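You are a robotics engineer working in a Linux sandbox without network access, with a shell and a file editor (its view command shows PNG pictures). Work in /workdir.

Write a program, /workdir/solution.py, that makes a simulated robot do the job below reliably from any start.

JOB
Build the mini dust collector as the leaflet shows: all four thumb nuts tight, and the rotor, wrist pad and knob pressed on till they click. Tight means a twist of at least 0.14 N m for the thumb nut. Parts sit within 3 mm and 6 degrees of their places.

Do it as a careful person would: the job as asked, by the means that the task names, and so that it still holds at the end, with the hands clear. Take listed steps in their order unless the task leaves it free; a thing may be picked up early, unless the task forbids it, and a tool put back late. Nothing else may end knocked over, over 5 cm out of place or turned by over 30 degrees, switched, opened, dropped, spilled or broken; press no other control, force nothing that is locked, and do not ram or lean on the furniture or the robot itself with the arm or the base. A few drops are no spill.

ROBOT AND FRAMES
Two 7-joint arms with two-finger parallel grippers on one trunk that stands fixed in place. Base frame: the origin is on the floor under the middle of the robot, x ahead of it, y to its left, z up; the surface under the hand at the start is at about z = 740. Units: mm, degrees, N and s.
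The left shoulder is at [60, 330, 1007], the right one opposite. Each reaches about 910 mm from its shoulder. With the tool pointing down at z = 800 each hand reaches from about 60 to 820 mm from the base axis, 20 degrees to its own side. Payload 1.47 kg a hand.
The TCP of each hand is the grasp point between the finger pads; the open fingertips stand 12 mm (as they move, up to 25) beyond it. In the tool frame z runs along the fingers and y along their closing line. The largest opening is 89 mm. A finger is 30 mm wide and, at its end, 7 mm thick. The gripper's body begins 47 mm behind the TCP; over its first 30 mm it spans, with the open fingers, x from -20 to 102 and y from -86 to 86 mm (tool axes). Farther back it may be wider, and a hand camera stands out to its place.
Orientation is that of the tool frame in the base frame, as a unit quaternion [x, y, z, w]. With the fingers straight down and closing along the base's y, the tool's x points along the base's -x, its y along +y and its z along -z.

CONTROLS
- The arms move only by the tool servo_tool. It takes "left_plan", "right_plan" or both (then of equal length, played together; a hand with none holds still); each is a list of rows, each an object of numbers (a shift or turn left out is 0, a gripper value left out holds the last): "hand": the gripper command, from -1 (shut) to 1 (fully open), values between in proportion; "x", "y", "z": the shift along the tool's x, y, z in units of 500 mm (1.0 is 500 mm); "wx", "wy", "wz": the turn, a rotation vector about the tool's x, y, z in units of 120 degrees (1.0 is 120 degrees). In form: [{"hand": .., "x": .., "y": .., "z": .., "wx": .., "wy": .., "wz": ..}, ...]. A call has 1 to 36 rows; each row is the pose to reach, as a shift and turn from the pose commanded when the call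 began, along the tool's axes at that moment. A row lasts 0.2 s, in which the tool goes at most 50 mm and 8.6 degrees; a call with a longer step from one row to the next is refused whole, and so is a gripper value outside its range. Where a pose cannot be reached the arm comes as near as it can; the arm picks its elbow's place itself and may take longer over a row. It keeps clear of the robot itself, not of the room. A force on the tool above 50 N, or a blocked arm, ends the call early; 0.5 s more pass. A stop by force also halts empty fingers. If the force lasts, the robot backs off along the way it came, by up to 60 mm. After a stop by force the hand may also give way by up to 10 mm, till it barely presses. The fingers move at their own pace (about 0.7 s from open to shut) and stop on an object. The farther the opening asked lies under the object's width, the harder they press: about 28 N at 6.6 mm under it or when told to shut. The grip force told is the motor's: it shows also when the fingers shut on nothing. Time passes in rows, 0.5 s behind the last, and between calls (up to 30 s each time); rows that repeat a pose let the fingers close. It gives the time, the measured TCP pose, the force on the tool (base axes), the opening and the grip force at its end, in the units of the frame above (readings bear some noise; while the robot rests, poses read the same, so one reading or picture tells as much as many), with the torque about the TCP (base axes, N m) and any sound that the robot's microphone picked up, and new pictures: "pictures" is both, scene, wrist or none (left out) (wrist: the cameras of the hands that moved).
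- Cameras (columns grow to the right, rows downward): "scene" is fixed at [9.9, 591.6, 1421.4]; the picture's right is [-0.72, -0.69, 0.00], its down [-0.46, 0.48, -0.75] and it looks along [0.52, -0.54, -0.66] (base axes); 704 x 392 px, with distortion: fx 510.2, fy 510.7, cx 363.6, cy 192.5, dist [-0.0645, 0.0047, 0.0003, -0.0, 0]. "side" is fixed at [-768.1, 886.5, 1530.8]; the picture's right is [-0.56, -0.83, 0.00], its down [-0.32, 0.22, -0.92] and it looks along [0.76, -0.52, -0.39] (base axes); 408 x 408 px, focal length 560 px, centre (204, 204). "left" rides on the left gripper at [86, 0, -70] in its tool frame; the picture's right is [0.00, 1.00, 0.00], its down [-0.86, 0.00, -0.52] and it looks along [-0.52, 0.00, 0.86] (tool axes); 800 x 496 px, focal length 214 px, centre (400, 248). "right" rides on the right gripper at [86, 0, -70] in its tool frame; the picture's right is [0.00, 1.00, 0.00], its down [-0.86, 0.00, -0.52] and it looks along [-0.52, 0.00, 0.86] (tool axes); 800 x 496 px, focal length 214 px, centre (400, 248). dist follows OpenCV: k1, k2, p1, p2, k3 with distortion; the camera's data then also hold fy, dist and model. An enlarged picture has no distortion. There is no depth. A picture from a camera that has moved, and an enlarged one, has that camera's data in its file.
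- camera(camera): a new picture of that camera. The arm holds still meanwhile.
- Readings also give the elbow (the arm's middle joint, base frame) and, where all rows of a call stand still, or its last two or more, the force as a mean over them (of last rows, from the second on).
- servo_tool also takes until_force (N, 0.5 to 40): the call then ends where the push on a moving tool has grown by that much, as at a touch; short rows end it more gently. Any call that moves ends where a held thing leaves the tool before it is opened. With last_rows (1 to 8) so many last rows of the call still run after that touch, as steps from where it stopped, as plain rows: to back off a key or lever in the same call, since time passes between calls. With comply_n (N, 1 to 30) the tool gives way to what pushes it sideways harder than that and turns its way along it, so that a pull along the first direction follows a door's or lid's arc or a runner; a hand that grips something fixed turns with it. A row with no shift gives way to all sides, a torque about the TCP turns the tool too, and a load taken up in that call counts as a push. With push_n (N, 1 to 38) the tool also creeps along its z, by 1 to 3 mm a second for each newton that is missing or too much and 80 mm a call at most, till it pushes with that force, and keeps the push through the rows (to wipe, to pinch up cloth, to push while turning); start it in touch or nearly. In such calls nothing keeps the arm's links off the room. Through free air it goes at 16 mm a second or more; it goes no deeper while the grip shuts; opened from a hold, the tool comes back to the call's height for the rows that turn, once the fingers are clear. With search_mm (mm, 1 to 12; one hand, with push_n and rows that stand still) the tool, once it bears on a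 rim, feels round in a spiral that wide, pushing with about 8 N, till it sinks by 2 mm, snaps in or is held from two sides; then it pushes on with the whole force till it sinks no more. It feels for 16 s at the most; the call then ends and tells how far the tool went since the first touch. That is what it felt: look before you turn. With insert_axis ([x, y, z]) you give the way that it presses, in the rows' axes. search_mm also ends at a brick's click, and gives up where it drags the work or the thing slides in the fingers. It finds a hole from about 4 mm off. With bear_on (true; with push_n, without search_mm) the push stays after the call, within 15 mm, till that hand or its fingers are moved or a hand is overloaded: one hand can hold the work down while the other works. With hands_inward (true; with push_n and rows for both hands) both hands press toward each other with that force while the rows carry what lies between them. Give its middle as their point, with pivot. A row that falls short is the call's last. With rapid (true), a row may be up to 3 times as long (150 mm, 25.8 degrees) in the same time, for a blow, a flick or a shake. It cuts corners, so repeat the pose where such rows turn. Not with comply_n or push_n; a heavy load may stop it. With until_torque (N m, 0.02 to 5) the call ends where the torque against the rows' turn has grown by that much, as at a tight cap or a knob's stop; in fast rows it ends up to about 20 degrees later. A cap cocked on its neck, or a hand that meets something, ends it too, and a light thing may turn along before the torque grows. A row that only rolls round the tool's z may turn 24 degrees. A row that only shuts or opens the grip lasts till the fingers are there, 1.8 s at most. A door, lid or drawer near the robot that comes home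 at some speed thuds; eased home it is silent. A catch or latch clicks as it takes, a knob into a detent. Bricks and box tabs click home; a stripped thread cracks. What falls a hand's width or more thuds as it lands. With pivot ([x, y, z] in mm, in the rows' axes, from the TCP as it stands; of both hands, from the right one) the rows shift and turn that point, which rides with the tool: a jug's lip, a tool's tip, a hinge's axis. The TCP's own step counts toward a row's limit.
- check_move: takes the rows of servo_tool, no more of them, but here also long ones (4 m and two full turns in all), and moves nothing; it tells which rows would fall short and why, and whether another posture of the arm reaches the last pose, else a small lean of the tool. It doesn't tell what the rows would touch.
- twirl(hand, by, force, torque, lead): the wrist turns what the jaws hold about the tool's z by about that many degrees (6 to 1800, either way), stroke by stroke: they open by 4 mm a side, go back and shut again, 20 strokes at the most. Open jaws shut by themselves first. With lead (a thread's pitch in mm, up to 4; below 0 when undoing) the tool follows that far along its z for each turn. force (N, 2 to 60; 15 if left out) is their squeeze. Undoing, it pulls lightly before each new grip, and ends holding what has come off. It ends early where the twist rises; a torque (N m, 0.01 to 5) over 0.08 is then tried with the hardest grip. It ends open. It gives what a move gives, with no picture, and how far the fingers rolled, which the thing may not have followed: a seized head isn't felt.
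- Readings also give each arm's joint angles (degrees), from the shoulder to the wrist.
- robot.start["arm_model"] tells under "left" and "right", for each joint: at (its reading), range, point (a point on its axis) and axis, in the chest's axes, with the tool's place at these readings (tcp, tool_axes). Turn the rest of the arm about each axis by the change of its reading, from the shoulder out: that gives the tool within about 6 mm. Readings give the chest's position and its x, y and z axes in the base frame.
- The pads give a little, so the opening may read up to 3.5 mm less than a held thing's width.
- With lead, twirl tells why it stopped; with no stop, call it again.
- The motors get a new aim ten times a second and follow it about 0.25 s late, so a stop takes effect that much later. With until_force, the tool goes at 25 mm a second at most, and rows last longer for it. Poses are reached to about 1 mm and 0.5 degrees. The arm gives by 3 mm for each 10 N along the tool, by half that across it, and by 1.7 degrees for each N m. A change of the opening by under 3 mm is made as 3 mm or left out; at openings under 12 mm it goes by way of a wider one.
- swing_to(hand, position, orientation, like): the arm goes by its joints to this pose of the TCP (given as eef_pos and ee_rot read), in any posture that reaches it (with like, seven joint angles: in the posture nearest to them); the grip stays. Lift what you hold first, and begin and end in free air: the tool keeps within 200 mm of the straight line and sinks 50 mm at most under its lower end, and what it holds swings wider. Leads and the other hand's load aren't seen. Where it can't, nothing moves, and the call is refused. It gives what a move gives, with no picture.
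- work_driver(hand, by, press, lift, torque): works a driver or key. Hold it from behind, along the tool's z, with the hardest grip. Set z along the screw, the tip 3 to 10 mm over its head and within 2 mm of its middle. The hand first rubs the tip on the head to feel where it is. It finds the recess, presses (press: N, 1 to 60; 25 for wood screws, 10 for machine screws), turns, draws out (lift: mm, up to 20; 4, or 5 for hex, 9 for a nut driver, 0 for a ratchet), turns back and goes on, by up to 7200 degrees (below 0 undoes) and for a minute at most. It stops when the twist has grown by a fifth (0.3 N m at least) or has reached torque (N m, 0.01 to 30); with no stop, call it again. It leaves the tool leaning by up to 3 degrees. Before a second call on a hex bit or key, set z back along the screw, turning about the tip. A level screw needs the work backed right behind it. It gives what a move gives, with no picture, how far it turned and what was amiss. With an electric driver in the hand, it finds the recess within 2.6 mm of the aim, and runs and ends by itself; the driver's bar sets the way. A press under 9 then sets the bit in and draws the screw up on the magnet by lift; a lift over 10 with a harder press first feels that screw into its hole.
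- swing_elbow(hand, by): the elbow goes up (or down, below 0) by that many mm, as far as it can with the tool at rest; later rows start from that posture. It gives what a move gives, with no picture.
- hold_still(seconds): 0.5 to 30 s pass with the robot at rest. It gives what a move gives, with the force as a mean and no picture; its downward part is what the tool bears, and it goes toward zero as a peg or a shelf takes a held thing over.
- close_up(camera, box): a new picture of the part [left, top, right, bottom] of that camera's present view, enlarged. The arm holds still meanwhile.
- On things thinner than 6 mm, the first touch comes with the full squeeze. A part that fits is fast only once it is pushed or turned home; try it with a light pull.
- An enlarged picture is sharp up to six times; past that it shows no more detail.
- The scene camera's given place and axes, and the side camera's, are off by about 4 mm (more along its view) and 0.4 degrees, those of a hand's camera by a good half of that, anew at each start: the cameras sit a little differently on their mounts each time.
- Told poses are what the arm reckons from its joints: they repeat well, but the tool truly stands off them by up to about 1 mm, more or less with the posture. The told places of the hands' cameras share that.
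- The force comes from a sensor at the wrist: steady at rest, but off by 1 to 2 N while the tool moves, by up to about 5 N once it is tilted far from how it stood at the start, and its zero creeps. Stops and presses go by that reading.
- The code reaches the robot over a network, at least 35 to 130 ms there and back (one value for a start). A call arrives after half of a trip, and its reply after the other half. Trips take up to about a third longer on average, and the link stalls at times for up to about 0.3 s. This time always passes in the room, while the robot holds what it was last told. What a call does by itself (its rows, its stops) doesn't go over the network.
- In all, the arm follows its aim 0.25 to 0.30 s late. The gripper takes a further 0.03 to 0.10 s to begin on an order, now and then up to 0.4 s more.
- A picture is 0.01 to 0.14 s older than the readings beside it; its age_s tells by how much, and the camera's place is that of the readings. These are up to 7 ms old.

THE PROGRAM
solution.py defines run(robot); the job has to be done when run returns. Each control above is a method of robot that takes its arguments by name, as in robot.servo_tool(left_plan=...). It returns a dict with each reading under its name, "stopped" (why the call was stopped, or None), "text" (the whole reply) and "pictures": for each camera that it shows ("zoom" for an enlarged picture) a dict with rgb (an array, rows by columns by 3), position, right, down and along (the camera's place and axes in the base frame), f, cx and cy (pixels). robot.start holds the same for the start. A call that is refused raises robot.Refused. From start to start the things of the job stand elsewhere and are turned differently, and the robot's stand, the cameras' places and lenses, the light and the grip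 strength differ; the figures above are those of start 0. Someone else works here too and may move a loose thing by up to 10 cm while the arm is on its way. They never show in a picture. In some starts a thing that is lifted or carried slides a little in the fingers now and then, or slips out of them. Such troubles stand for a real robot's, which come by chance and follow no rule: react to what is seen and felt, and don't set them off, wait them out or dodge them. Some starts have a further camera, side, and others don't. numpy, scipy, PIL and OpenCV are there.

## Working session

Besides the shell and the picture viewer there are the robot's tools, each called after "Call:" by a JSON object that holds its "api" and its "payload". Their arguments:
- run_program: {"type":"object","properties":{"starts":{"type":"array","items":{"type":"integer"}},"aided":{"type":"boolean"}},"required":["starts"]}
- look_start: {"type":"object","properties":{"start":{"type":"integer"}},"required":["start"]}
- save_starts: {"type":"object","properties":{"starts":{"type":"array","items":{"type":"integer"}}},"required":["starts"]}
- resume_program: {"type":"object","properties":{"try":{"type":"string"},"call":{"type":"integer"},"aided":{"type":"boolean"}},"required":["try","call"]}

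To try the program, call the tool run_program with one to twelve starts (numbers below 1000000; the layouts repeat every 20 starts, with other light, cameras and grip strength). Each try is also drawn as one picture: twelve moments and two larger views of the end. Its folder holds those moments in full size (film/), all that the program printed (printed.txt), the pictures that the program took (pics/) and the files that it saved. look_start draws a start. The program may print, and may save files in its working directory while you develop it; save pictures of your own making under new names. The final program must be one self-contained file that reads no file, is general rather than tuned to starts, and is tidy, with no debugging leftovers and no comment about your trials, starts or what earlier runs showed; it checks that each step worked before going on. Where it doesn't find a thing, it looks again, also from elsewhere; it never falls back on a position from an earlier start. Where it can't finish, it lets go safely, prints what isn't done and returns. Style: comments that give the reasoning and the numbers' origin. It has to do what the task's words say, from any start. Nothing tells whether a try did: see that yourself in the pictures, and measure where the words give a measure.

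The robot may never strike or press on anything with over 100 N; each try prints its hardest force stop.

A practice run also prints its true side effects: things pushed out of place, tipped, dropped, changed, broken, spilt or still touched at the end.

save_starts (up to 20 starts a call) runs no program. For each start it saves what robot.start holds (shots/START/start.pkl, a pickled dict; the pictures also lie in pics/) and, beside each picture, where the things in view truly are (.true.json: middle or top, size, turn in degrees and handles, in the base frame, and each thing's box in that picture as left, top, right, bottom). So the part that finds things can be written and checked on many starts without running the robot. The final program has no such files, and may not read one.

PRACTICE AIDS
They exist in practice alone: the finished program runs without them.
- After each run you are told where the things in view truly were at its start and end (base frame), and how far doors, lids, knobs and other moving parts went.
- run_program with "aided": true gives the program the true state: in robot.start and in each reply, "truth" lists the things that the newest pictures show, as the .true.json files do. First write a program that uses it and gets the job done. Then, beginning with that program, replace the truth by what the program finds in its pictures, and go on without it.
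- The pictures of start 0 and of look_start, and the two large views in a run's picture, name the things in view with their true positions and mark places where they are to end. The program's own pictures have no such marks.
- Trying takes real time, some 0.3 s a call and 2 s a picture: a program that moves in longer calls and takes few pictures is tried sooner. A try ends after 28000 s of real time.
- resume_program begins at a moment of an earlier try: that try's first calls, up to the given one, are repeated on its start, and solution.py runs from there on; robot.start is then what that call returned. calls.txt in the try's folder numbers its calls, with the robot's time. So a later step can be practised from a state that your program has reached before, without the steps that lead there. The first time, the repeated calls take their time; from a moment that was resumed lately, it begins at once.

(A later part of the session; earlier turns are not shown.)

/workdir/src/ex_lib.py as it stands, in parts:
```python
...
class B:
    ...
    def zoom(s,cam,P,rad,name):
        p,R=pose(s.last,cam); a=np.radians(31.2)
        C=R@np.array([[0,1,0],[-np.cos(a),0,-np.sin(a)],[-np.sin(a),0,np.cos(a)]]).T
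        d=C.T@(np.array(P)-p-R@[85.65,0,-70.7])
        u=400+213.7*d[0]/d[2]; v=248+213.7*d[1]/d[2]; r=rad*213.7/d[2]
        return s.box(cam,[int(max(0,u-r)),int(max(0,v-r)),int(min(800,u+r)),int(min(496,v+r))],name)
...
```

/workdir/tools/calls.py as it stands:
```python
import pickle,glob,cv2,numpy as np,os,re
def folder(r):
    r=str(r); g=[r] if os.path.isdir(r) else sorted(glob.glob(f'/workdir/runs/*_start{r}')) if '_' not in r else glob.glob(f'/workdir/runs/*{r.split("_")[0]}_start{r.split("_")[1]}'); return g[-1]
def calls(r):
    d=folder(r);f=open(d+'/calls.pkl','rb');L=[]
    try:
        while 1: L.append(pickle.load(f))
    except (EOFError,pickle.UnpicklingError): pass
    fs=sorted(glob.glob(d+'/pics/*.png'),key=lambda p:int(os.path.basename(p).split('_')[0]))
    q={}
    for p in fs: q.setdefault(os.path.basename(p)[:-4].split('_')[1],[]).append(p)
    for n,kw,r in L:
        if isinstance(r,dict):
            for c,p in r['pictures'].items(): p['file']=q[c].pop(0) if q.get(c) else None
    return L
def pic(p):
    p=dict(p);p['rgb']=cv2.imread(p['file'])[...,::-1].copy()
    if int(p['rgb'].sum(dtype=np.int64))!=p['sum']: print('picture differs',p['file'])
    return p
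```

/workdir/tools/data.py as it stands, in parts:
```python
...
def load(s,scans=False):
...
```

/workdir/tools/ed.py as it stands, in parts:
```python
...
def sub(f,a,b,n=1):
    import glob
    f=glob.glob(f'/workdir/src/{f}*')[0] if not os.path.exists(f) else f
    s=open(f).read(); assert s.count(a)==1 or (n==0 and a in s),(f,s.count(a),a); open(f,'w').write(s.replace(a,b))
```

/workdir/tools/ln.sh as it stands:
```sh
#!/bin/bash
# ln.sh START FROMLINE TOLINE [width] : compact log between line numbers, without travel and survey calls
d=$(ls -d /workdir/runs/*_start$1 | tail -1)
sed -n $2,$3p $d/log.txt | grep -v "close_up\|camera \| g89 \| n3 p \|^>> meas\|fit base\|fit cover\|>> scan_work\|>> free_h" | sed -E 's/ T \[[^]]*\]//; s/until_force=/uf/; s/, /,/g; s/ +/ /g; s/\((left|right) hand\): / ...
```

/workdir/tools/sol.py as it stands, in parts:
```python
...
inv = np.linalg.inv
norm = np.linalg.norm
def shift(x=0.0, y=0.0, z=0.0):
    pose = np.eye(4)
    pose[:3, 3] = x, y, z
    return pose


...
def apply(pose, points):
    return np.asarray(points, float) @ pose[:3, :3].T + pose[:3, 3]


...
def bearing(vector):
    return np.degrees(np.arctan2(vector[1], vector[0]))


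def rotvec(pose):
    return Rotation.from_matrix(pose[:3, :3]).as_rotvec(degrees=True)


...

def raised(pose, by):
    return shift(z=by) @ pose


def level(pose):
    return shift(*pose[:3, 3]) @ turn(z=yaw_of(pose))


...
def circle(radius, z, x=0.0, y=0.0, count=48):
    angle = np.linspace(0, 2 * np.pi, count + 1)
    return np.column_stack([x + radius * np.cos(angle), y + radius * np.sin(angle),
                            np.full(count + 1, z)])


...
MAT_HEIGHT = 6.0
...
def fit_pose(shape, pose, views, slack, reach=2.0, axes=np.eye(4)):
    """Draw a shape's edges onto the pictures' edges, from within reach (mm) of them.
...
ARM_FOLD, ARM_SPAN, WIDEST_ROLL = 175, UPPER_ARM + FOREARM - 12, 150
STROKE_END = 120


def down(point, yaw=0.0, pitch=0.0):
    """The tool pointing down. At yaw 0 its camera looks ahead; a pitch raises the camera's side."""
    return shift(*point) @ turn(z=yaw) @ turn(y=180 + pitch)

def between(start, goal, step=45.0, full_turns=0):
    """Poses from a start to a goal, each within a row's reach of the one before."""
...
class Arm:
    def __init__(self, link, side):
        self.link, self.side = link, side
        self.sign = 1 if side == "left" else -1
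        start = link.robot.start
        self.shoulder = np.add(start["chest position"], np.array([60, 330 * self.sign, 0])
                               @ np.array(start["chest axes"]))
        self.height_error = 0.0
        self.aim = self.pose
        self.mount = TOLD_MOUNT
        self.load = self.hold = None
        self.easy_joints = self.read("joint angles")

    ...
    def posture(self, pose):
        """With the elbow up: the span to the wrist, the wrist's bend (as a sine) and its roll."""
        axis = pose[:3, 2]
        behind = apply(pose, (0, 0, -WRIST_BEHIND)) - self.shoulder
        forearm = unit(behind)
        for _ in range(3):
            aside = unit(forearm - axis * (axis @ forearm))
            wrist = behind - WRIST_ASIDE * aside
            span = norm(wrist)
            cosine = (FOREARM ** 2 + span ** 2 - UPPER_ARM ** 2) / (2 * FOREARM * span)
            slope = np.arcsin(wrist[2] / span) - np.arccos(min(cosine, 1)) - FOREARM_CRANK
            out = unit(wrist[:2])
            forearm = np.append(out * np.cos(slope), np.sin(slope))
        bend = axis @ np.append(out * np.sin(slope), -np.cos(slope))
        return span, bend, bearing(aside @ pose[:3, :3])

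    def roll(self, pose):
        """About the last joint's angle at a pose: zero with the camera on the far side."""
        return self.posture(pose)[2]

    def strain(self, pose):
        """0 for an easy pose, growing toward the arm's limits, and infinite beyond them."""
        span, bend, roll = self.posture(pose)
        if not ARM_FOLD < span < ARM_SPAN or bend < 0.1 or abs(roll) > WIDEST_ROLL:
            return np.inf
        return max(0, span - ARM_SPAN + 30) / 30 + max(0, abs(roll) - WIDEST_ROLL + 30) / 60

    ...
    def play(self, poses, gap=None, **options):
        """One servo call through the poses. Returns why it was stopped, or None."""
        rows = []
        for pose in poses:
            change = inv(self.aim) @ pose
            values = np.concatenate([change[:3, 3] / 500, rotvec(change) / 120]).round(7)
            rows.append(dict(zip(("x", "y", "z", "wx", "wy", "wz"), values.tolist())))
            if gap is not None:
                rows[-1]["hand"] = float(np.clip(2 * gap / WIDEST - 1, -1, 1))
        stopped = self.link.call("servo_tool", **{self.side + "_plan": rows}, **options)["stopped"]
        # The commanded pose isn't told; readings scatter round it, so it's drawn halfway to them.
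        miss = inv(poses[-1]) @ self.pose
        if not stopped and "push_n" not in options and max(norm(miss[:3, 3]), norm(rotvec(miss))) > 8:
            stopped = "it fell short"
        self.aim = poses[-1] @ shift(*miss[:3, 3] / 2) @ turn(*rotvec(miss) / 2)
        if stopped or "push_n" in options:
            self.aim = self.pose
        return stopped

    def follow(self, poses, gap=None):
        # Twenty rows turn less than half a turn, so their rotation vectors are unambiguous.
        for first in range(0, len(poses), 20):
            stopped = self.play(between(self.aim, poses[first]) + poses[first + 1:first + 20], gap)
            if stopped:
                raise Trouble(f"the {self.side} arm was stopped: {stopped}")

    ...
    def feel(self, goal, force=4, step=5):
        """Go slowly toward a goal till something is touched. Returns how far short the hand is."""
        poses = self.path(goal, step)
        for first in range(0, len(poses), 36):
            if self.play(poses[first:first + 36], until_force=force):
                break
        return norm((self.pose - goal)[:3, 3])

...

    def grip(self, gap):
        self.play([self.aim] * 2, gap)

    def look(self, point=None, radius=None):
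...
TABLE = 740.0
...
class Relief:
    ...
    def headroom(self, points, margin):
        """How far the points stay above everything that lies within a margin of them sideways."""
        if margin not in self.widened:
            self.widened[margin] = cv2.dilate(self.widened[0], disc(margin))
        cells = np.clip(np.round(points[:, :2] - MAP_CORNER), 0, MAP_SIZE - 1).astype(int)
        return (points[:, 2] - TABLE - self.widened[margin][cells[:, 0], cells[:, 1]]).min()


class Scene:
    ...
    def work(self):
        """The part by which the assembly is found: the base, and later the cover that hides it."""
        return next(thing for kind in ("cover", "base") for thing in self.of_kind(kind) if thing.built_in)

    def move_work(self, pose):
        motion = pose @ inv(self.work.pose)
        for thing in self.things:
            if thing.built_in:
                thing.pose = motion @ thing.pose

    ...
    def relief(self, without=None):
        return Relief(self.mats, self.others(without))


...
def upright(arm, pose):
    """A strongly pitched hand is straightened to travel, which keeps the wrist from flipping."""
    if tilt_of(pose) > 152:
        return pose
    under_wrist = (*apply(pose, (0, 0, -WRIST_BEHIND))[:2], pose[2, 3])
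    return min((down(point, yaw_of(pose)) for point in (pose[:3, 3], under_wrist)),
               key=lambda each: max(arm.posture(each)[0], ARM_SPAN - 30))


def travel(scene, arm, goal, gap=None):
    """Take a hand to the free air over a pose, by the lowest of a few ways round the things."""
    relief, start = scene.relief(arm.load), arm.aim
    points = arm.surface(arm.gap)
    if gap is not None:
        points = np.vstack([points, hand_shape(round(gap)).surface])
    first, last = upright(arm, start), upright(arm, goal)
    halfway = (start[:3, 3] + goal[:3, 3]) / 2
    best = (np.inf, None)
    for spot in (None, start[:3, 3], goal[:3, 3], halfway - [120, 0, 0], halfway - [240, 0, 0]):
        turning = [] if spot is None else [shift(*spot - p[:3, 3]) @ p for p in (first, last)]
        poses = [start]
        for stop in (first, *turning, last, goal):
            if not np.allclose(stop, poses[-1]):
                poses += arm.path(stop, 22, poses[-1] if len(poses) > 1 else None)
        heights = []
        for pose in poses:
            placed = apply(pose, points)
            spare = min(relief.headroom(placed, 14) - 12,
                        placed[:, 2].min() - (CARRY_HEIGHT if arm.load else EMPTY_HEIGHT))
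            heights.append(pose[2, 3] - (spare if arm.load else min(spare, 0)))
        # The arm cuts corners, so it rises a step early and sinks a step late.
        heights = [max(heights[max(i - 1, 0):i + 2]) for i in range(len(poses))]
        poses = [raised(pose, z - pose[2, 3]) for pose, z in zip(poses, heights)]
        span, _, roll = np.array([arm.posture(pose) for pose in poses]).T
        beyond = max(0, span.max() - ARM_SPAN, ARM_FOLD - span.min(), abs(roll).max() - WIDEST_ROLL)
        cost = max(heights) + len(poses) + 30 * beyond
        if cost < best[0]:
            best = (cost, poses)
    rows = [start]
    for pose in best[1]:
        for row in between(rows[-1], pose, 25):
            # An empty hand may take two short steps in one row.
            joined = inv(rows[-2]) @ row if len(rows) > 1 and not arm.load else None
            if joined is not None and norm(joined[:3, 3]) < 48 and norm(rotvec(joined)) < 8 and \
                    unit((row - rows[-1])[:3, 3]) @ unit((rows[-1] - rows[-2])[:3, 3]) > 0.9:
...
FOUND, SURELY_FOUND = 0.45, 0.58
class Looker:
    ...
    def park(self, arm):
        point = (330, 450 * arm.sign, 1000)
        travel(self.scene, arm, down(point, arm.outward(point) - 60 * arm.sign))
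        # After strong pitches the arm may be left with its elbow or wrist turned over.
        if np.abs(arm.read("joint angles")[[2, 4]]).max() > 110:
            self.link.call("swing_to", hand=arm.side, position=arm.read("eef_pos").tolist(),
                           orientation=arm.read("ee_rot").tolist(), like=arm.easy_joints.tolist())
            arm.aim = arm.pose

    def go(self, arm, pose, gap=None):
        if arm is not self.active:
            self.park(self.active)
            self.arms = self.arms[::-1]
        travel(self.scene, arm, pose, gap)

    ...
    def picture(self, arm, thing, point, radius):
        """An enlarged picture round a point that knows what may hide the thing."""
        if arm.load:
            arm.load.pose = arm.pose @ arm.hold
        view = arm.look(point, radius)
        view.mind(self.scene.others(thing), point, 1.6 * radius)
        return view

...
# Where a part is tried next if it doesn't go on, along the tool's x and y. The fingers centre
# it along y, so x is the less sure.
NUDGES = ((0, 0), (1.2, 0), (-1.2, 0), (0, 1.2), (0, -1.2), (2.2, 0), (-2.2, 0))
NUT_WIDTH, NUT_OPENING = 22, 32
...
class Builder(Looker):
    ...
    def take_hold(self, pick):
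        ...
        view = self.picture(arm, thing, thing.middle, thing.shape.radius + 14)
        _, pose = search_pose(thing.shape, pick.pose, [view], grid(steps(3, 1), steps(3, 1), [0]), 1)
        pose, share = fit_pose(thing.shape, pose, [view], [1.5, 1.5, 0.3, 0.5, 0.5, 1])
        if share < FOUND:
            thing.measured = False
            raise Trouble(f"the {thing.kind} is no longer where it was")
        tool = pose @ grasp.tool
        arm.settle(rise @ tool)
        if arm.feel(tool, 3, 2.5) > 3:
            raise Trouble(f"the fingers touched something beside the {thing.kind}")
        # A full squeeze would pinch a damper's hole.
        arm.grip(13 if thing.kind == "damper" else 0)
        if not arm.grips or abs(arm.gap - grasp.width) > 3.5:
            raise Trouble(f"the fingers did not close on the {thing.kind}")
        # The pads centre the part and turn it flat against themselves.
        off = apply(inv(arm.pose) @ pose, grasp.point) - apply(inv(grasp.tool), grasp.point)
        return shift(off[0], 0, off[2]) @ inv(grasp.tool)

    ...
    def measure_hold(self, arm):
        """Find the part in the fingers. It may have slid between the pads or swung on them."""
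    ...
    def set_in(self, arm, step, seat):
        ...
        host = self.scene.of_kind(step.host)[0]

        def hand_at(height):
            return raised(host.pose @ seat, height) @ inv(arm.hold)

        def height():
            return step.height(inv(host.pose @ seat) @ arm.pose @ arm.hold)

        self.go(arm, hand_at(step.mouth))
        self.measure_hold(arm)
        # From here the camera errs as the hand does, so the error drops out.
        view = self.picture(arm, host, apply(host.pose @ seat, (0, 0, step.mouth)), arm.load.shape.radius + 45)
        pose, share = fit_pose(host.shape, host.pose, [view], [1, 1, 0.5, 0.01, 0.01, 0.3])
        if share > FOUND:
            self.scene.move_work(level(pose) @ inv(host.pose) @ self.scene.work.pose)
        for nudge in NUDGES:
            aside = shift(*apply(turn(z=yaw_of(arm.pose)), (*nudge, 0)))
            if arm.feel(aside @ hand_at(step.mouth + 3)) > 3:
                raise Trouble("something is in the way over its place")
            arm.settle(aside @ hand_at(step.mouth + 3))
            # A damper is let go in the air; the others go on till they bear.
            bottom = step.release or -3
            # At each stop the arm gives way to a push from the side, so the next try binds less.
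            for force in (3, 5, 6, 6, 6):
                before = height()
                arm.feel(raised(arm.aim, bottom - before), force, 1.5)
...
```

```bash
cd /workdir; cat runs/015_start208/log.txt | cut -c1-170; ls runs/015_start208/pics | tail -12; python3 -c "
import cv2,glob,numpy as np
f=sorted(glob.glob('runs/015_start208/pics/*zoom.png'))[-4:]
cv2.imwrite('pics/a.png',np.hstack([cv2.resize(cv2.imread(x),(420,420)) for x in f]))"
```

```text
#1 close_up right [348, 255, 452, 359]
#2 345.3s r n2 g13 p [412.3, 216.2, 767.7] y179.2 t58.9 q133 F [-1.3, 0.0, 2.2] T [0.01, 0.16, 0.0] gap 12.8 0.0
#3 close_up right [348, 255, 451, 359]
#4 346.9s r n4 p [412.3, 216.2, 767.7] y179.2 t58.9 q133 F [-1.2, 0.1, 2.2] T [0.0, 0.17, -0.01] gap 12.8 0.1
#5 close_up right [348, 255, 451, 359]
#6 348.0s r n2 p [412.4, 216.5, 782.6] y179.3 t58.9 q132 F [-1.2, 0.1, 2.1] T [0.01, 0.14, -0.01] gap 12.8 0.0
#7 close_up right [353, 265, 447, 359]
real time 6 cpu 1
204_zoom.json
204_zoom.png
206_zoom.json
206_zoom.png
208_zoom.json
208_zoom.png
210_zoom.json
210_zoom.png
```

View /workdir/pics/a.png

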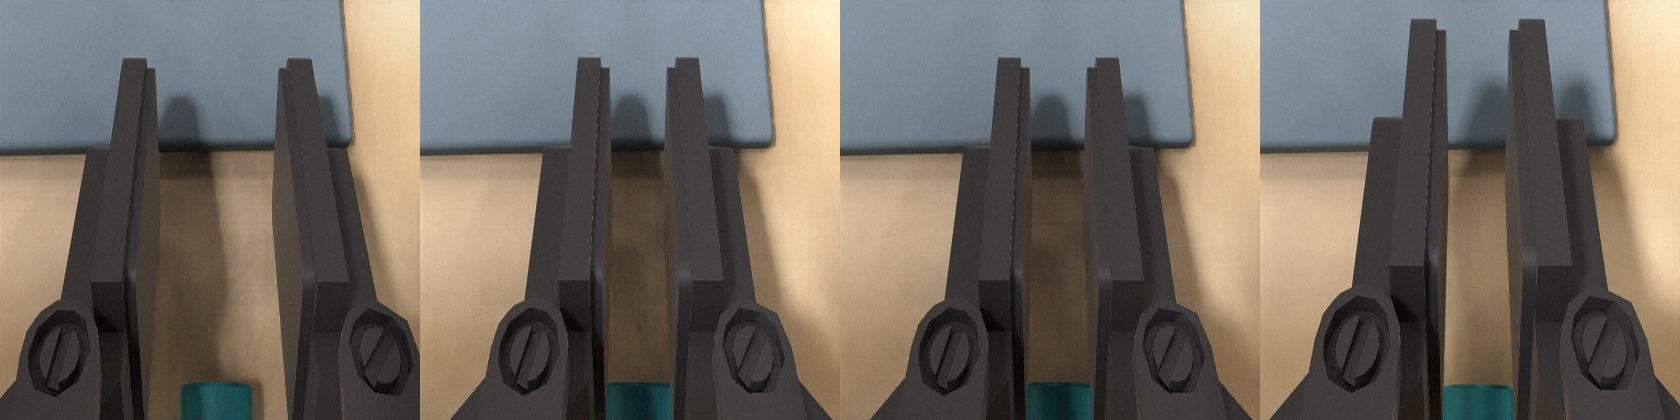

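```bash
cd /workdir; tools/ln.sh 203 183 372 150 | grep -v "^#\|find [cfpgrnk]" ; echo; tools/ln.sh 207 222 238 130;  tools/ln.sh 207 255 477 150 | grep "nut"; echo; tools/ln.sh 208 1285 1358 130 | grep -v "fit grille" | head -30
```

```text
!! TROUBLE set_in the left arm was stopped: stopped in row 1 the held thing left the tool; the commanded pose is now the measured one
>> take_stock cpu39
 find damper [432. 248. 749.] [ 458. -102. 757.]
>> fit damper 3 cpu52
>> scan damper cpu52
 locate damper [435.16 242.78 746.95] y124.1 t90.5 moved 7.3 s0.94 R[-94.8 45.6 90.1]
>> scan damper cpu53
 locate damper [ 457.84 -107.07 756.5 ] y91.8 t89.7 moved 7.5 s0.78 R[-67.5 72.7 75.2]
>> take_hold damper left cost9.5 p90 o-11 open23 [ 458. -112.18 778.06] y91.8 t179.7 cpu73
 fit damper [456.94 -95.8 756.34] y91.8 t90.3 d [ 0.47 0.28 -0.23] [ 0. 0. -0.] s0.79 n98 R[ 70.9 -68.7 70.4]
>> put_down left cpu73
!! TROUBLE put_down the left arm was stopped: it fell short
>> put_down left cpu73
>> take_stock cpu74
 find damper [ 452. -102. 746.] [ 454. -100. 757.]
>> fit damper 3 cpu87
>> scan damper cpu87
 locate damper [ 456.23 -107.01 752.35] y94.4 t93.5 moved 14.0 s0.76 R[-74.9 70. 71.1]
 locate damper [ 454.34 -106.12 755.62] y92.0 t90.5 moved 7.7 s0.88 R[-73.3 64.9 66.8]
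!! TROUBLE scan no damper is where one was seen
>> take_stock cpu88
 find damper [432. 248. 746.] [434. 250. 757.]
>> fit damper 3 cpu102
>> scan damper cpu102
 locate damper [428.2 252.72 746.83] y-56.0 t89.1 moved 9.1 s0.93 R[ 45.9 79.4 -40.9]
 locate damper [434.47 241.95 746.41] y128.9 t99.5 moved 9.3 s0.82 R[-105.9 50.9 89.8]
>> scan damper cpu103
 locate damper [428.25 252.5 746.68] y-55.7 t89.4 moved 7.6 s0.90 R[ 44.5 80.7 -42.1]
!! TROUBLE scan no damper is where one was seen
>> take_stock cpu104
 find damper [ 454. -102. 757.] [432. 248. 746.]
>> fit damper 3 cpu117
>> scan damper cpu117
 locate damper [ 454.49 -106.17 755.94] y92.4 t89.0 moved 6.5 s0.79 R[-68. 70.9 74.9]
>> scan damper cpu118
 locate damper [428.41 252.55 746.69] y-55.7 t89.6 moved 8.8 s0.94 R[ 50.7 76.1 -34.6]
>> take_hold damper right cost6.3 p-45 o-11 open30 [435.9 241.54 769.84] y-55.8 t135.4 cpu122

>> fit damper 4 cpu43
>> take_hold nut left cost1.2 p0 o0 open34 [540.6 211.59 774.61] y156.0 t180.0 cpu44
#127 l n10 g34 p [539.7,211.7,852.6] y156.1 t0.2 q-13 F [-0.2,-0.2,-0.2] gap 34.0 0.0
#128 l n13 uf4 p [540.1,210.5,791.3] y156.0 t0.2 q-15 F [-0.2,-0.3,-0.2] gap 34.0 0.0
 fit nut [540.66 211.35 746.04] y-54.0 t0.1 d [ 0.06 -0.25 -0.01] [ 0.1 -0. -0. ] s0.95 n163 R[ 0.1 -0. -54. ]
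#133 l n7 uf3 p [540.8,211.0,775.3] y156.0 t0.2 q-16 F [-0.4,-0.3,-0.1] gap 34.0 0.1
#134 l n2 g0 p [540.5,211.0,775.3] y156.0 t0.2 q-16 F [-0.2,-0.5,-0.1] gap 21.8 27.5
>> put_down left cpu44
#135 l n9 p [429.6,209.5,807.7] y169.7 t0.3 q8 F [-0.1,-0.3,-0.4] gap 21.8 28.1
#136 l n5 uf4 p [430.0,209.7,783.3] y170.2 t0.3 q6 F [-0.4,-0.1,-0.5] gap 21.8 27.6
#137 l n6 uf3 p [430.3,209.8,775.4] y170.1 t0.5 q5 F [-0.1,-0.4,0.0] gap 21.8 27.7
#138 l n2 g38 p [430.3,209.8,775.4] y170.1 t0.5 q5 F [-0.5,-0.4,-0.1] gap 37.7 0.1
!! TROUBLE fit there is no way to pick it up
 find nut [430. 210. 754.] [496. 260. 754.] [496. 212. 754.] [540. 260. 754.]
 find nut [496. 260. 754.] [540. 260. 754.] [496. 212. 754.] [500. 222. 791.]
>> fit thumb nut 1 cpu82
>> scan nut cpu82
 locate nut [496.62 259.69 746.29] y92.7 t0.0 moved 0.8 s0.89 R[ 0. -0. 92.7]
 locate nut [540.58 259.68 746.24] y3.4 t0.0 moved 0.7 s0.89 R[-0. -0. 3.4]
 locate nut [494.45 211.96 746.58] y-10.7 t9.5 moved 1.7 s0.76 R[ 0.2 9.5 -10.7]
>> scan nut cpu84
 locate nut [503.28 223.58 774.2 ] y129.3 t0.0 moved 9.5 s0.34 R[ 0. 0. 129.3]
!! TROUBLE scan no nut is where one was seen
 find nut [496. 260. 754.] [540. 260. 754.] [430. 210. 754.] [496. 212. 754.]
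>> fit thumb nut 1 cpu97
>> scan nut cpu97
 locate nut [496.58 259.29 745.6 ] y2.0 t0.0 moved 1.0 s0.85 R[ 0. -0. 2.]
 locate nut [540.7 259.26 745.54] y136.2 t0.0 moved 1.1 s0.89 R[ -0. -0. 136.2]
 locate nut [496.58 211.12 745.63] y-3.3 t0.0 moved 1.1 s0.89 R[ 0. -0. -3.3]
>> scan nut cpu99
 locate nut [429.5 209.8 745.82] y-3.6 t0.0 moved 0.6 s0.80 R[ 0. 0. -3.6]
```

```bash
cd /workdir; mv runs/015_start208 runs/015_x208; tools/ln.sh 208 1255 1358 135 | grep -v "fit grille" | head -42
```

```text
 fit filter [539.01 -74.81 802.79] y81.8 t0.1 d [-0.15 0.03 -0.12] [ 0.1 0.1 -0.1] s0.99 n441 R[ 0.1 -0. 81.8]
<< inspect -0.026
>> scan grille cpu165
 locate grille [ 606.38 -513.38 745.28] y123.6 t4.2 moved 0.6 s0.88 R[ 2.2 -4.6 123.6]
>> take_hold grille right cost0.7 p0 o0 open26 [ 606.28 -515.53 774.73] y-146.2 t175.8 cpu166
#817 r n12 g26 p [606.7,-516.2,855.0] y-146.3 t4.1 q-44 F [-0.2,0.2,0.9] gap 26.4 0.1
#818 r n13 uf4 p [607.2,-516.7,793.9] y-146.3 t4.1 q-41 F [0.0,0.1,0.8] gap 26.4 0.1
#821 r n8 uf3 p [605.6,-515.7,775.4] y-146.4 t4.1 q-41 F [-0.2,0.3,0.9] gap 26.4 0.0
#822 r n2 g0 p [605.7,-515.5,775.6] y-146.1 t4.3 q-41 F [0.1,0.1,0.9] gap 12.0 27.7
>> set_in right grille cpu166
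#823 r n20 p [554.9,-179.6,862.0] y-177.9 t1.2 q24 F [-0.3,0.2,0.1] gap 12.0 27.7
#824 r n6 p [538.7,-74.8,861.6] y171.7 t0.2 q48 F [-0.3,0.0,0.1] gap 12.0 28.0
<< hold grille [-0.36 -0.08 36.65] [ 0.2 0.3 -0.1] foot on work [-0.13 21.09 76.09]
#827 r n1 uf4 p [540.0,-75.6,859.5] y171.7 t0.2 q48 F [0.1,0.2,0.3] gap 12.0 27.6
#829 r n6 uf3 p [539.7,-74.8,855.0] y172.3 t0.6 q48 F [0.0,-0.2,1.0] gap 12.0 28.1 STOP row 6 touch
#830 r n4 uf5 p [540.0,-74.5,855.0] y172.3 t0.6 q48 F [-0.1,-0.1,1.3] gap 12.0 27.9 STOP row 4 touch
<< hold grille [-0.33 -0.31 36.64] [-0.7 0.4 -0.1] foot on work [-0.94 22.34 69.63]
#832 r n1 uf8 p [539.6,-75.1,858.5] y172.4 t0.6 q48 F [-0.1,0.0,0.2] gap 12.0 27.9
#833 r n1 uf4 p [538.1,-74.7,859.3] y171.9 t0.8 q49 F [-0.1,0.0,0.2] gap 12.0 27.8
#834 r n6 uf3 p [538.3,-74.4,856.6] y171.7 t0.7 q49 F [0.2,0.1,1.2] gap 12.0 28.2 STOP row 4 touch
#835 r n5 uf5 p [538.2,-74.3,856.2] y171.9 t0.7 q49 F [-0.2,-0.3,1.4] gap 12.0 28.0 STOP row 4 touch
<< hold grille [-0.49 -0.26 36.65] [-0.5 0.6 -0.1] foot on work [-0.09 20.14 70.82]
#837 r n1 uf8 p [538.5,-74.4,859.2] y171.9 t0.7 q49 F [-0.2,0.1,0.0] gap 12.0 27.8
#838 r n1 uf4 p [540.5,-76.0,858.9] y171.8 t1.1 q49 F [-0.2,0.0,0.2] gap 12.0 28.3
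#840 r n7 uf3 p [541.7,-74.4,856.2] y171.8 t1.1 q49 F [-0.4,-0.3,1.5] gap 12.0 27.6 STOP row 5 touch
#841 r n5 uf5 p [541.2,-74.5,855.5] y171.7 t1.5 q50 F [-0.1,0.0,0.9] gap 12.0 28.0 STOP row 4 touch
<< hold grille [-0.36 -0.19 36.64] [-0.3 0.5 -0.1] foot on work [-0.38 24.21 70.13]
#843 r n1 uf8 p [540.9,-75.1,858.5] y172.4 t0.8 q48 F [0.1,0.1,0.2] gap 12.0 27.7
#844 r n1 uf4 p [538.3,-76.3,859.2] y171.9 t0.8 q49 F [-0.2,-0.4,0.2] gap 12.0 28.1
#848 r n6 uf3 p [538.8,-76.2,855.6] y172.0 t0.5 q48 F [0.0,0.0,0.2] gap 12.0 28.0 STOP row 5 touch
#849 r n4 uf5 p [539.4,-76.1,854.8] y172.0 t0.6 q48 F [0.0,-0.1,0.8] gap 12.0 28.0 STOP row 4 touch
#850 r n3 uf6 p [539.7,-75.9,854.8] y172.0 t0.5 q48 F [-0.1,-0.1,1.0] gap 12.0 28.0 STOP row 3 touch
<< hold grille [-0.49 0.25 36.56] [ 1.3 0.6 -0.1] foot on work [ 1.48 22.19 69.5 ]
#852 r n1 uf8 p [538.7,-76.3,857.6] y172.0 t0.5 q48 F [0.0,-0.1,-0.2] gap 12.0 28.4
#853 r n1 uf4 p [539.6,-74.6,859.9] y172.0 t1.3 q48 F [-0.2,0.0,0.2] gap 12.0 28.3
#855 r n6 uf3 p [540.0,-74.4,855.0] y171.9 t1.9 q47 F [0.1,0.2,1.1] gap 12.0 27.9 STOP row 6 touch
#856 r n4 uf5 p [539.9,-74.2,855.0] y172.4 t1.7 q47 F [-0.5,-0.1,1.4] gap 12.0 27.9 STOP row 4 touch
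<< hold grille [-0.49 -0.06 36.51] [ 0.4 1. -0.1] foot on work [-1.64 22.28 69.77]
#858 r n1 uf8 p [540.0,-73.7,857.7] y172.4 t1.7 q47 F [-0.1,0.2,0.1] gap 12.0 27.3
#859 r n1 uf4 p [537.1,-75.2,859.3] y172.0 t0.9 q48 F [-0.3,0.1,-0.2] gap 12.0 28.0
#861 r n6 uf3 p [537.3,-74.5,856.6] y171.9 t1.0 q49 F [0.1,0.0,1.0] gap 12.0 27.9 STOP row 4 touch
#862 r n5 uf5 p [537.3,-74.5,856.3] y171.9 t0.7 q48 F [-0.2,0.0,0.9] gap 12.0 28.4 STOP row 4 touch
```

```bash
cd /workdir; cat > tools/tries.py <<'E'
import sys,glob,re,collections
T=collections.defaultdict(list)
for b in sys.argv[1:]:
  for f in sorted(glob.glob(f'/workdir/runs/{b}_start*/log.txt')):
    cur=None
    for l in open(f):
        if l.startswith('>> set_in'): cur=[];kind=None
        elif cur is not None and l.startswith('<< hold'): kind=l.split()[2];cur.append(l.split('work')[1].strip())
        elif cur is not None and 'until_force=8' in l: cur.append('|')
        elif cur is not None and l.startswith(('>> inspect','!!')):
            if kind:
                T[kind].append(str(cur.count('|'))+('!' if l[0]=='!' else ''))
                if cur.count('|'): print(f.split('/')[3],kind,*[re.sub(' +',' ',c) for i,c in enumerate(cur) if (cur+['|'])[i+1]=='|'])
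            cur=None
for k,v in T.items(): print(k,*v)
E
python3 tools/tries.py 013 014 | cut -c1-220
```

```text
013_start200 damper [41.56 63.22 41.76] [41.12 62.51 39.38]
013_start215 damper [ 43.25 -18.63 46.87] [ 41.79 -19.2 46.74] [ 42.69 -17.88 55.64] [ 41.56 -20.09 32.37]
013_start215 damper [42.89 64.66 44.45] [41.82 63.84 46.77] [41.65 64.14 52.41] [42.07 62.87 49.78] [40.58 63.74 33.62]
014_start202 knob [ 47.69 -64.43 77.19] [ 47.51 -64.76 72.21]
014_start207 knob [ 47.94 -64.53 77.47] [ 46.98 -64.2 76.17]
014_start208 damper [-41.47 63.16 54.62] [-42.18 61.92 54.62] [-40.28 64.45 32.61]
014_start208 grille [-0.94 22.34 69.63] [-0.09 20.14 70.82] [-0.38 24.21 70.13] [ 1.48 22.19 69.5 ] [-1.64 22.28 69.77] [-0.04 19.64 71.05] [-0.61 24.71 70.19] |
014_start208 knob [ 48.11 -63.89 78.02] [ 47.46 -64.67 71.94]
damper 0 0 0 1 0 0 3 4 0 0 0 0 0 0 0 0 0 0 0 0 0 0 0 0 0 2 0 0 0 0 0 0 0 0 0 0 0 0 0 0 0 0 0 0 0 0
frame 0 0 0 0 0 0 0 0 0 0
nut 0 0 0 0 0 0 0 0 0 0 0 0 0 0 0 0 0 0 0 0 0 0 0 0 0 0 0 0 0 0 0 0 0 0 0 0 0 0 0 0
rotor 0 0 0 0 0 0 0 0 0 0
cover 0 0 0 0 0 0 0 0 0 0
filter 0 0 0 0 0 0 0 0 0 0
grille 0 0 0 0 0 0 7! 0 0 0 0
knob 0 0 0 1 0 1 1 0 0
pad 0 0 0 0 0 0 0 0 0
```

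```bash
cd /workdir; cat tools/ed.py; cat tools/data.py; cp -r src /tmp/src_014; PYTHONPATH=$PYTHONPATH:tools python3 - <<'E'
from ed import *
sub('10','''def raised(pose, by):''','''def apart(first, second):
    """How far two poses differ, in mm or degrees, whichever is more."""
    return max(norm((first - second)[:3, 3]), norm(rotvec(inv(first) @ second)))


def raised(pose, by):''')
sub('40','''STROKE_END = 120
''','''STROKE_END = 120
# Each arm stands on a column under its shoulder. The hand, 330 mm long with its wrist, meets
# a column at about 150 mm from its axis.
SHOULDER, HAND_LENGTH, COLUMN_ROOM = np.array([60, 330, 0]), 330, 190
FELL_SHORT = "it fell short"
''')
sub('40','''np.array([60, 330 * self.sign, 0])
                               @ np.array(start["chest axes"]))''','''SHOULDER * [1, self.sign, 1]
                               @ np.array(start["chest axes"]))''')
sub('40','''"""With the elbow up: the span to the wrist, the wrist's bend (as a sine) and its roll."""''',
'''"""With the elbow up: the span to the wrist, its roll, and by how much a limit is passed."""''')
sub('40','''        bend = axis @ np.append(out * np.sin(slope), -np.cos(slope))
        return span, bend, bearing(aside @ pose[:3, :3])
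''','''        # The wrist flips if it comes within a few degrees of straight.
        bend = np.degrees(axis @ np.append(out * np.sin(slope), -np.cos(slope)))
        roll = bearing(aside @ pose[:3, :3])
        ends = np.abs(apply(pose, [(0, 0, 0), (0, 0, -HAND_LENGTH)]))
        return span, roll, max(0, span - ARM_SPAN, ARM_FOLD - span, 6 - bend, abs(roll) - WIDEST_ROLL,
                               COLUMN_ROOM - norm((ends - SHOULDER)[:, :2], axis=1).min())
''')
sub('40','return self.posture(pose)[2]','return self.posture(pose)[1]')
sub('40','''        span, bend, roll = self.posture(pose)
        if not ARM_FOLD < span < ARM_SPAN or bend < 0.1 or abs(roll) > WIDEST_ROLL:
''','''        span, roll, excess = self.posture(pose)
        if excess:
''')
sub('40','''        if not stopped and "push_n" not in options and max(norm(miss[:3, 3]), norm(rotvec(miss))) > 8:
            stopped = "it fell short"
''','''        if not stopped and "push_n" not in options and apart(poses[-1], self.pose) > 8:
            stopped = FELL_SHORT
''')
sub('40','''            stopped = self.play(between(self.aim, poses[first]) + poses[first + 1:first + 20], gap)
            if stopped:
''','''            rows = [self.aim, *between(self.aim, poses[first]), *poses[first + 1:first + 20]]
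            stopped = self.play(rows[1:], gap)
            if stopped == FELL_SHORT:
                # Where the robot is in its own way, only the way back is sure to be free.
                back = rows[np.argmin([apart(self.aim, row) for row in rows])::-1]
                self.play(between(self.aim, back[0]) + back[1:])
            if stopped:
''')
sub('40','''    def grip(self, gap):
        self.play([self.aim] * 2, gap)
''','''    def grip(self, gap, rows=2):
        self.play([self.aim] * rows, gap)
''')
sub('80','''        # A full squeeze would pinch a damper's hole.
        arm.grip(13 if thing.kind == "damper" else 0)
''','''        # A full squeeze would pinch a damper's hole. A light one takes a second to build up.
        arm.grip(13 if thing.kind == "damper" else 0, 5)
''')
sub('80','''        if arm.feel(tool, 3, 2.5) > 3:
''','''        # A corner of the pads needs all the depth that there is, so it may go on to the ground.
        deeper = 1.5 * (abs(grasp.offset) > 5 or grasp.overlap < 2)
        if arm.feel(shift(*-deeper * way) @ tool, 3, 2.5) > 3 + deeper:
''')
sub('80','point = (330, 450 * arm.sign, 1000)','point = (330, 560 * arm.sign, 1000)')
sub('80','''NUDGES = ((0, 0), (1.2, 0), (-1.2, 0), (0, 1.2), (0, -1.2), (2.2, 0), (-2.2, 0))''',
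'''NUDGES = ((0, 0), (0, 0), (0.9, 0), (-0.9, 0), (0, 0.9), (0, -0.9), (0, 0), (1.8, 0), (-1.8, 0))''')
sub('80','''# it along y, so x is the less sure.''','''# it along y, so x is the less sure. Each move scatters by 0.4 mm, so the same aim is worth repeating.''')
sub('80','''        self.go(arm, hand_at(step.mouth))
        self.measure_hold(arm)
        # From here the camera errs as the hand does, so the error drops out.
        view = self.picture(arm, host, apply(host.pose @ seat, (0, 0, step.mouth)), arm.load.shape.radius + 45)
        pose, share = fit_pose(host.shape, host.pose, [view], [1, 1, 0.5, 0.01, 0.01, 0.3])
        if share > FOUND:
            self.scene.move_work(level(pose) @ inv(host.pose) @ self.scene.work.pose)
        for nudge in NUDGES:
''','''        self.go(arm, hand_at(step.mouth))
        for nudge in NUDGES:
            self.measure_hold(arm)
            # From here the camera errs as the hand does, so the error drops out.
            mouth = apply(host.pose @ seat, (0, 0, step.mouth))
            view = self.picture(arm, host, mouth, arm.load.shape.radius + 45)
            pose, share = fit_pose(host.shape, host.pose, [view], [1, 1, 0.5, 0.01, 0.01, 0.3])
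            if share > FOUND:
                self.scene.move_work(level(pose) @ inv(host.pose) @ self.scene.work.pose)
''')
sub('60','''key=lambda each: max(arm.posture(each)[0], ARM_SPAN - 30))''','''key=lambda each: arm.posture(raised(each, 60))[2])''')
sub('60','''        span, _, roll = np.array([arm.posture(pose) for pose in poses]).T
        beyond = max(0, span.max() - ARM_SPAN, ARM_FOLD - span.min(), abs(roll).max() - WIDEST_ROLL)
        cost = max(heights) + len(poses) + 30 * beyond
''','''        cost = max(heights) + len(poses) + 30 * max(arm.posture(pose)[2] for pose in poses)
        if arm.load:
            # What slips over the bare table or a mat is easily picked up again; among other things it isn't.
            ground = [[(*apply(pose @ arm.hold, arm.load.shape.middle)[:2], TABLE + MAT_HEIGHT)] for pose in poses]
            cost += 8 * sum(relief.headroom(np.array(point), 14) < 0 for point in ground)
''')
sub('60','''    best = (np.inf, None)
    for spot in (None, start[:3, 3], goal[:3, 3], halfway - [120, 0, 0], halfway - [240, 0, 0]):
''','''    spots = [None, start[:3, 3], goal[:3, 3], halfway - [120, 0, 0], halfway - [240, 0, 0]]
    if arm.load:
        spots += [*(halfway + circle(90, 0, count=6)[1:]), *(goal[:3, 3] + circle(110, 0, count=10)[1:])]
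    best = (np.inf, None)
    for spot in spots:
''')
E
grep -n "posture" src/[0-9]*.py
```

```text
import os; os.chdir('/workdir')
def sub(f,a,b,n=1):
    import glob
    f=glob.glob(f'/workdir/src/{f}*')[0] if not os.path.exists(f) else f
    s=open(f).read(); assert s.count(a)==1 or (n==0 and a in s),(f,s.count(a),a); open(f,'w').write(s.replace(a,b))
import sys,pickle,time,os,re,glob
sys.path.insert(0,'/workdir/tools')
from sol import *
from calls import calls,pic,folder
from lay import truth
np.set_printoptions(precision=2,suppress=True,linewidth=200)
NAME={'base':'collector base','cover':'collector cover','frame':'fan frame','grille':'grille','filter':'pleated filter','rotor':'fan rotor','knob':'speed knob','nut':'thumb nut','damper':'rubber damper','pad':'wrist pad'}
KIND={v:k for k,v in NAME.items()}
STARTS=[121,122,123,124,126,127,128,129,131,132,133,134,137,139]
def mounts(s,L):
    f=folder(s)+'/mounts.pkl'; f='/workdir/pics/mounts_'+os.path.basename(folder(s))+'.pkl'
    if not os.path.exists(f):
        M={};V={'left':[],'right':[]};r0=L[0][2]
        for n,kw,r in L:
            if isinstance(r,dict) and 'left_finger_gap' in r: r0=r
            if n=='close_up' and kw['box']==[260,262,540,436]: V[kw['camera']].append(FingerView(pic(r['pictures']['zoom']),min(WIDEST,r0[kw['camera']+'_finger_gap'])))
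        for h in V: M[h]=mount_from_fingers(V[h][-3:])[0]
        pickle.dump(M,open(f,'wb'))
    return pickle.load(open(f,'rb'))
def view(L,M,i):
    n,kw,r=L[i];h=kw['camera'];r0=next(L[j][2] for j in range(i,-1,-1) if isinstance(L[j][2],dict) and h+'_finger_gap' in L[j][2])
    return View(pic(list(r['pictures'].values())[0]),r0[h+'_eef_pos'],M[h],min(r0[h+'_finger_gap'],WIDEST))
def load(s,scans=False):
    L=calls(s);M=mounts(s,L);S=[view(L,M,i) for i,c in enumerate(L) if c[0]=='camera'][:6]
    T=[dict(t,kind=KIND[t['name']]) for t in L[0][2].get('truth') or truth(int(str(s).split('_')[-1])%20) if t['name'] in KIND]
    if not scans: return S,T
    C={};ls=open(folder(s)+'/log.txt').read().split('\n')
    for a,b in zip(ls,ls[1:]):
        if a.startswith('SCAN'): w=a.split();C.setdefault(tuple(round(float(x)) for x in w[2:5]),[]).append(int(b.split()[0][1:]))
    for t in T: t['views']=(lambda I:lambda:[view(L,M,i) for i in I])(C[tuple(round(x) for x in t['centre'])])
    return S,T
def overlay(v,things,g=.8,k=1):
    im=(255*(v.rgb[...,::-1]/255.)**g).astype(np.uint8);im=cv2.resize(im,None,fx=k,fy=k,interpolation=cv2.INTER_CUBIC)
    for shape,pose in things:
      p,n=v.edges(shape,pose);uv=v.project(p)
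      if len(p):
        for a,e in zip(uv,v.nearest_edges(uv,n,3)): cv2.circle(im,tuple(int(x) for x in np.round(((a+.5)*k-.5)*8)),7,(0,255,0) if abs(e)<1.5 else (0,0,255),-1,cv2.LINE_AA,3)
    return im
def crop(v,things,c,r,size=250):
    uv=v.project(np.array(c,float));h=r*v.scale(c);k=size/2/h;im=overlay(v,things,k=k)
    return cv2.getRectSubPix(im,(size,size),tuple(float(x) for x in (uv+.5)*k-.5))
def tile(ims,cols,out='/workdir/pics/a.png'):
    ims=list(ims)
    while len(ims)%cols: ims.append(ims[0]*0)
    cv2.imwrite(out,np.vstack([np.hstack(ims[i:i+cols]) for i in range(0,len(ims),cols)]))
def saved_scene(s):
    th,m,b=pickle.load(open(f'/workdir/pics/scene{s}.pkl','rb'));sc=Scene();sc.things=[Thing(*t) for t in th];sc.mats,sc.bare=(np.unpackbits(x).reshape(MAP_SIZE) for x in(m,b));return sc
src/40_arm.py:86:    def posture(self, pose):
src/40_arm.py:108:        return self.posture(pose)[1]
src/40_arm.py:112:        span, roll, excess = self.posture(pose)
src/60_motion.py:16:               key=lambda each: arm.posture(raised(each, 60))[2])
src/60_motion.py:46:        cost = max(heights) + len(poses) + 30 * max(arm.posture(pose)[2] for pose in poses)
```

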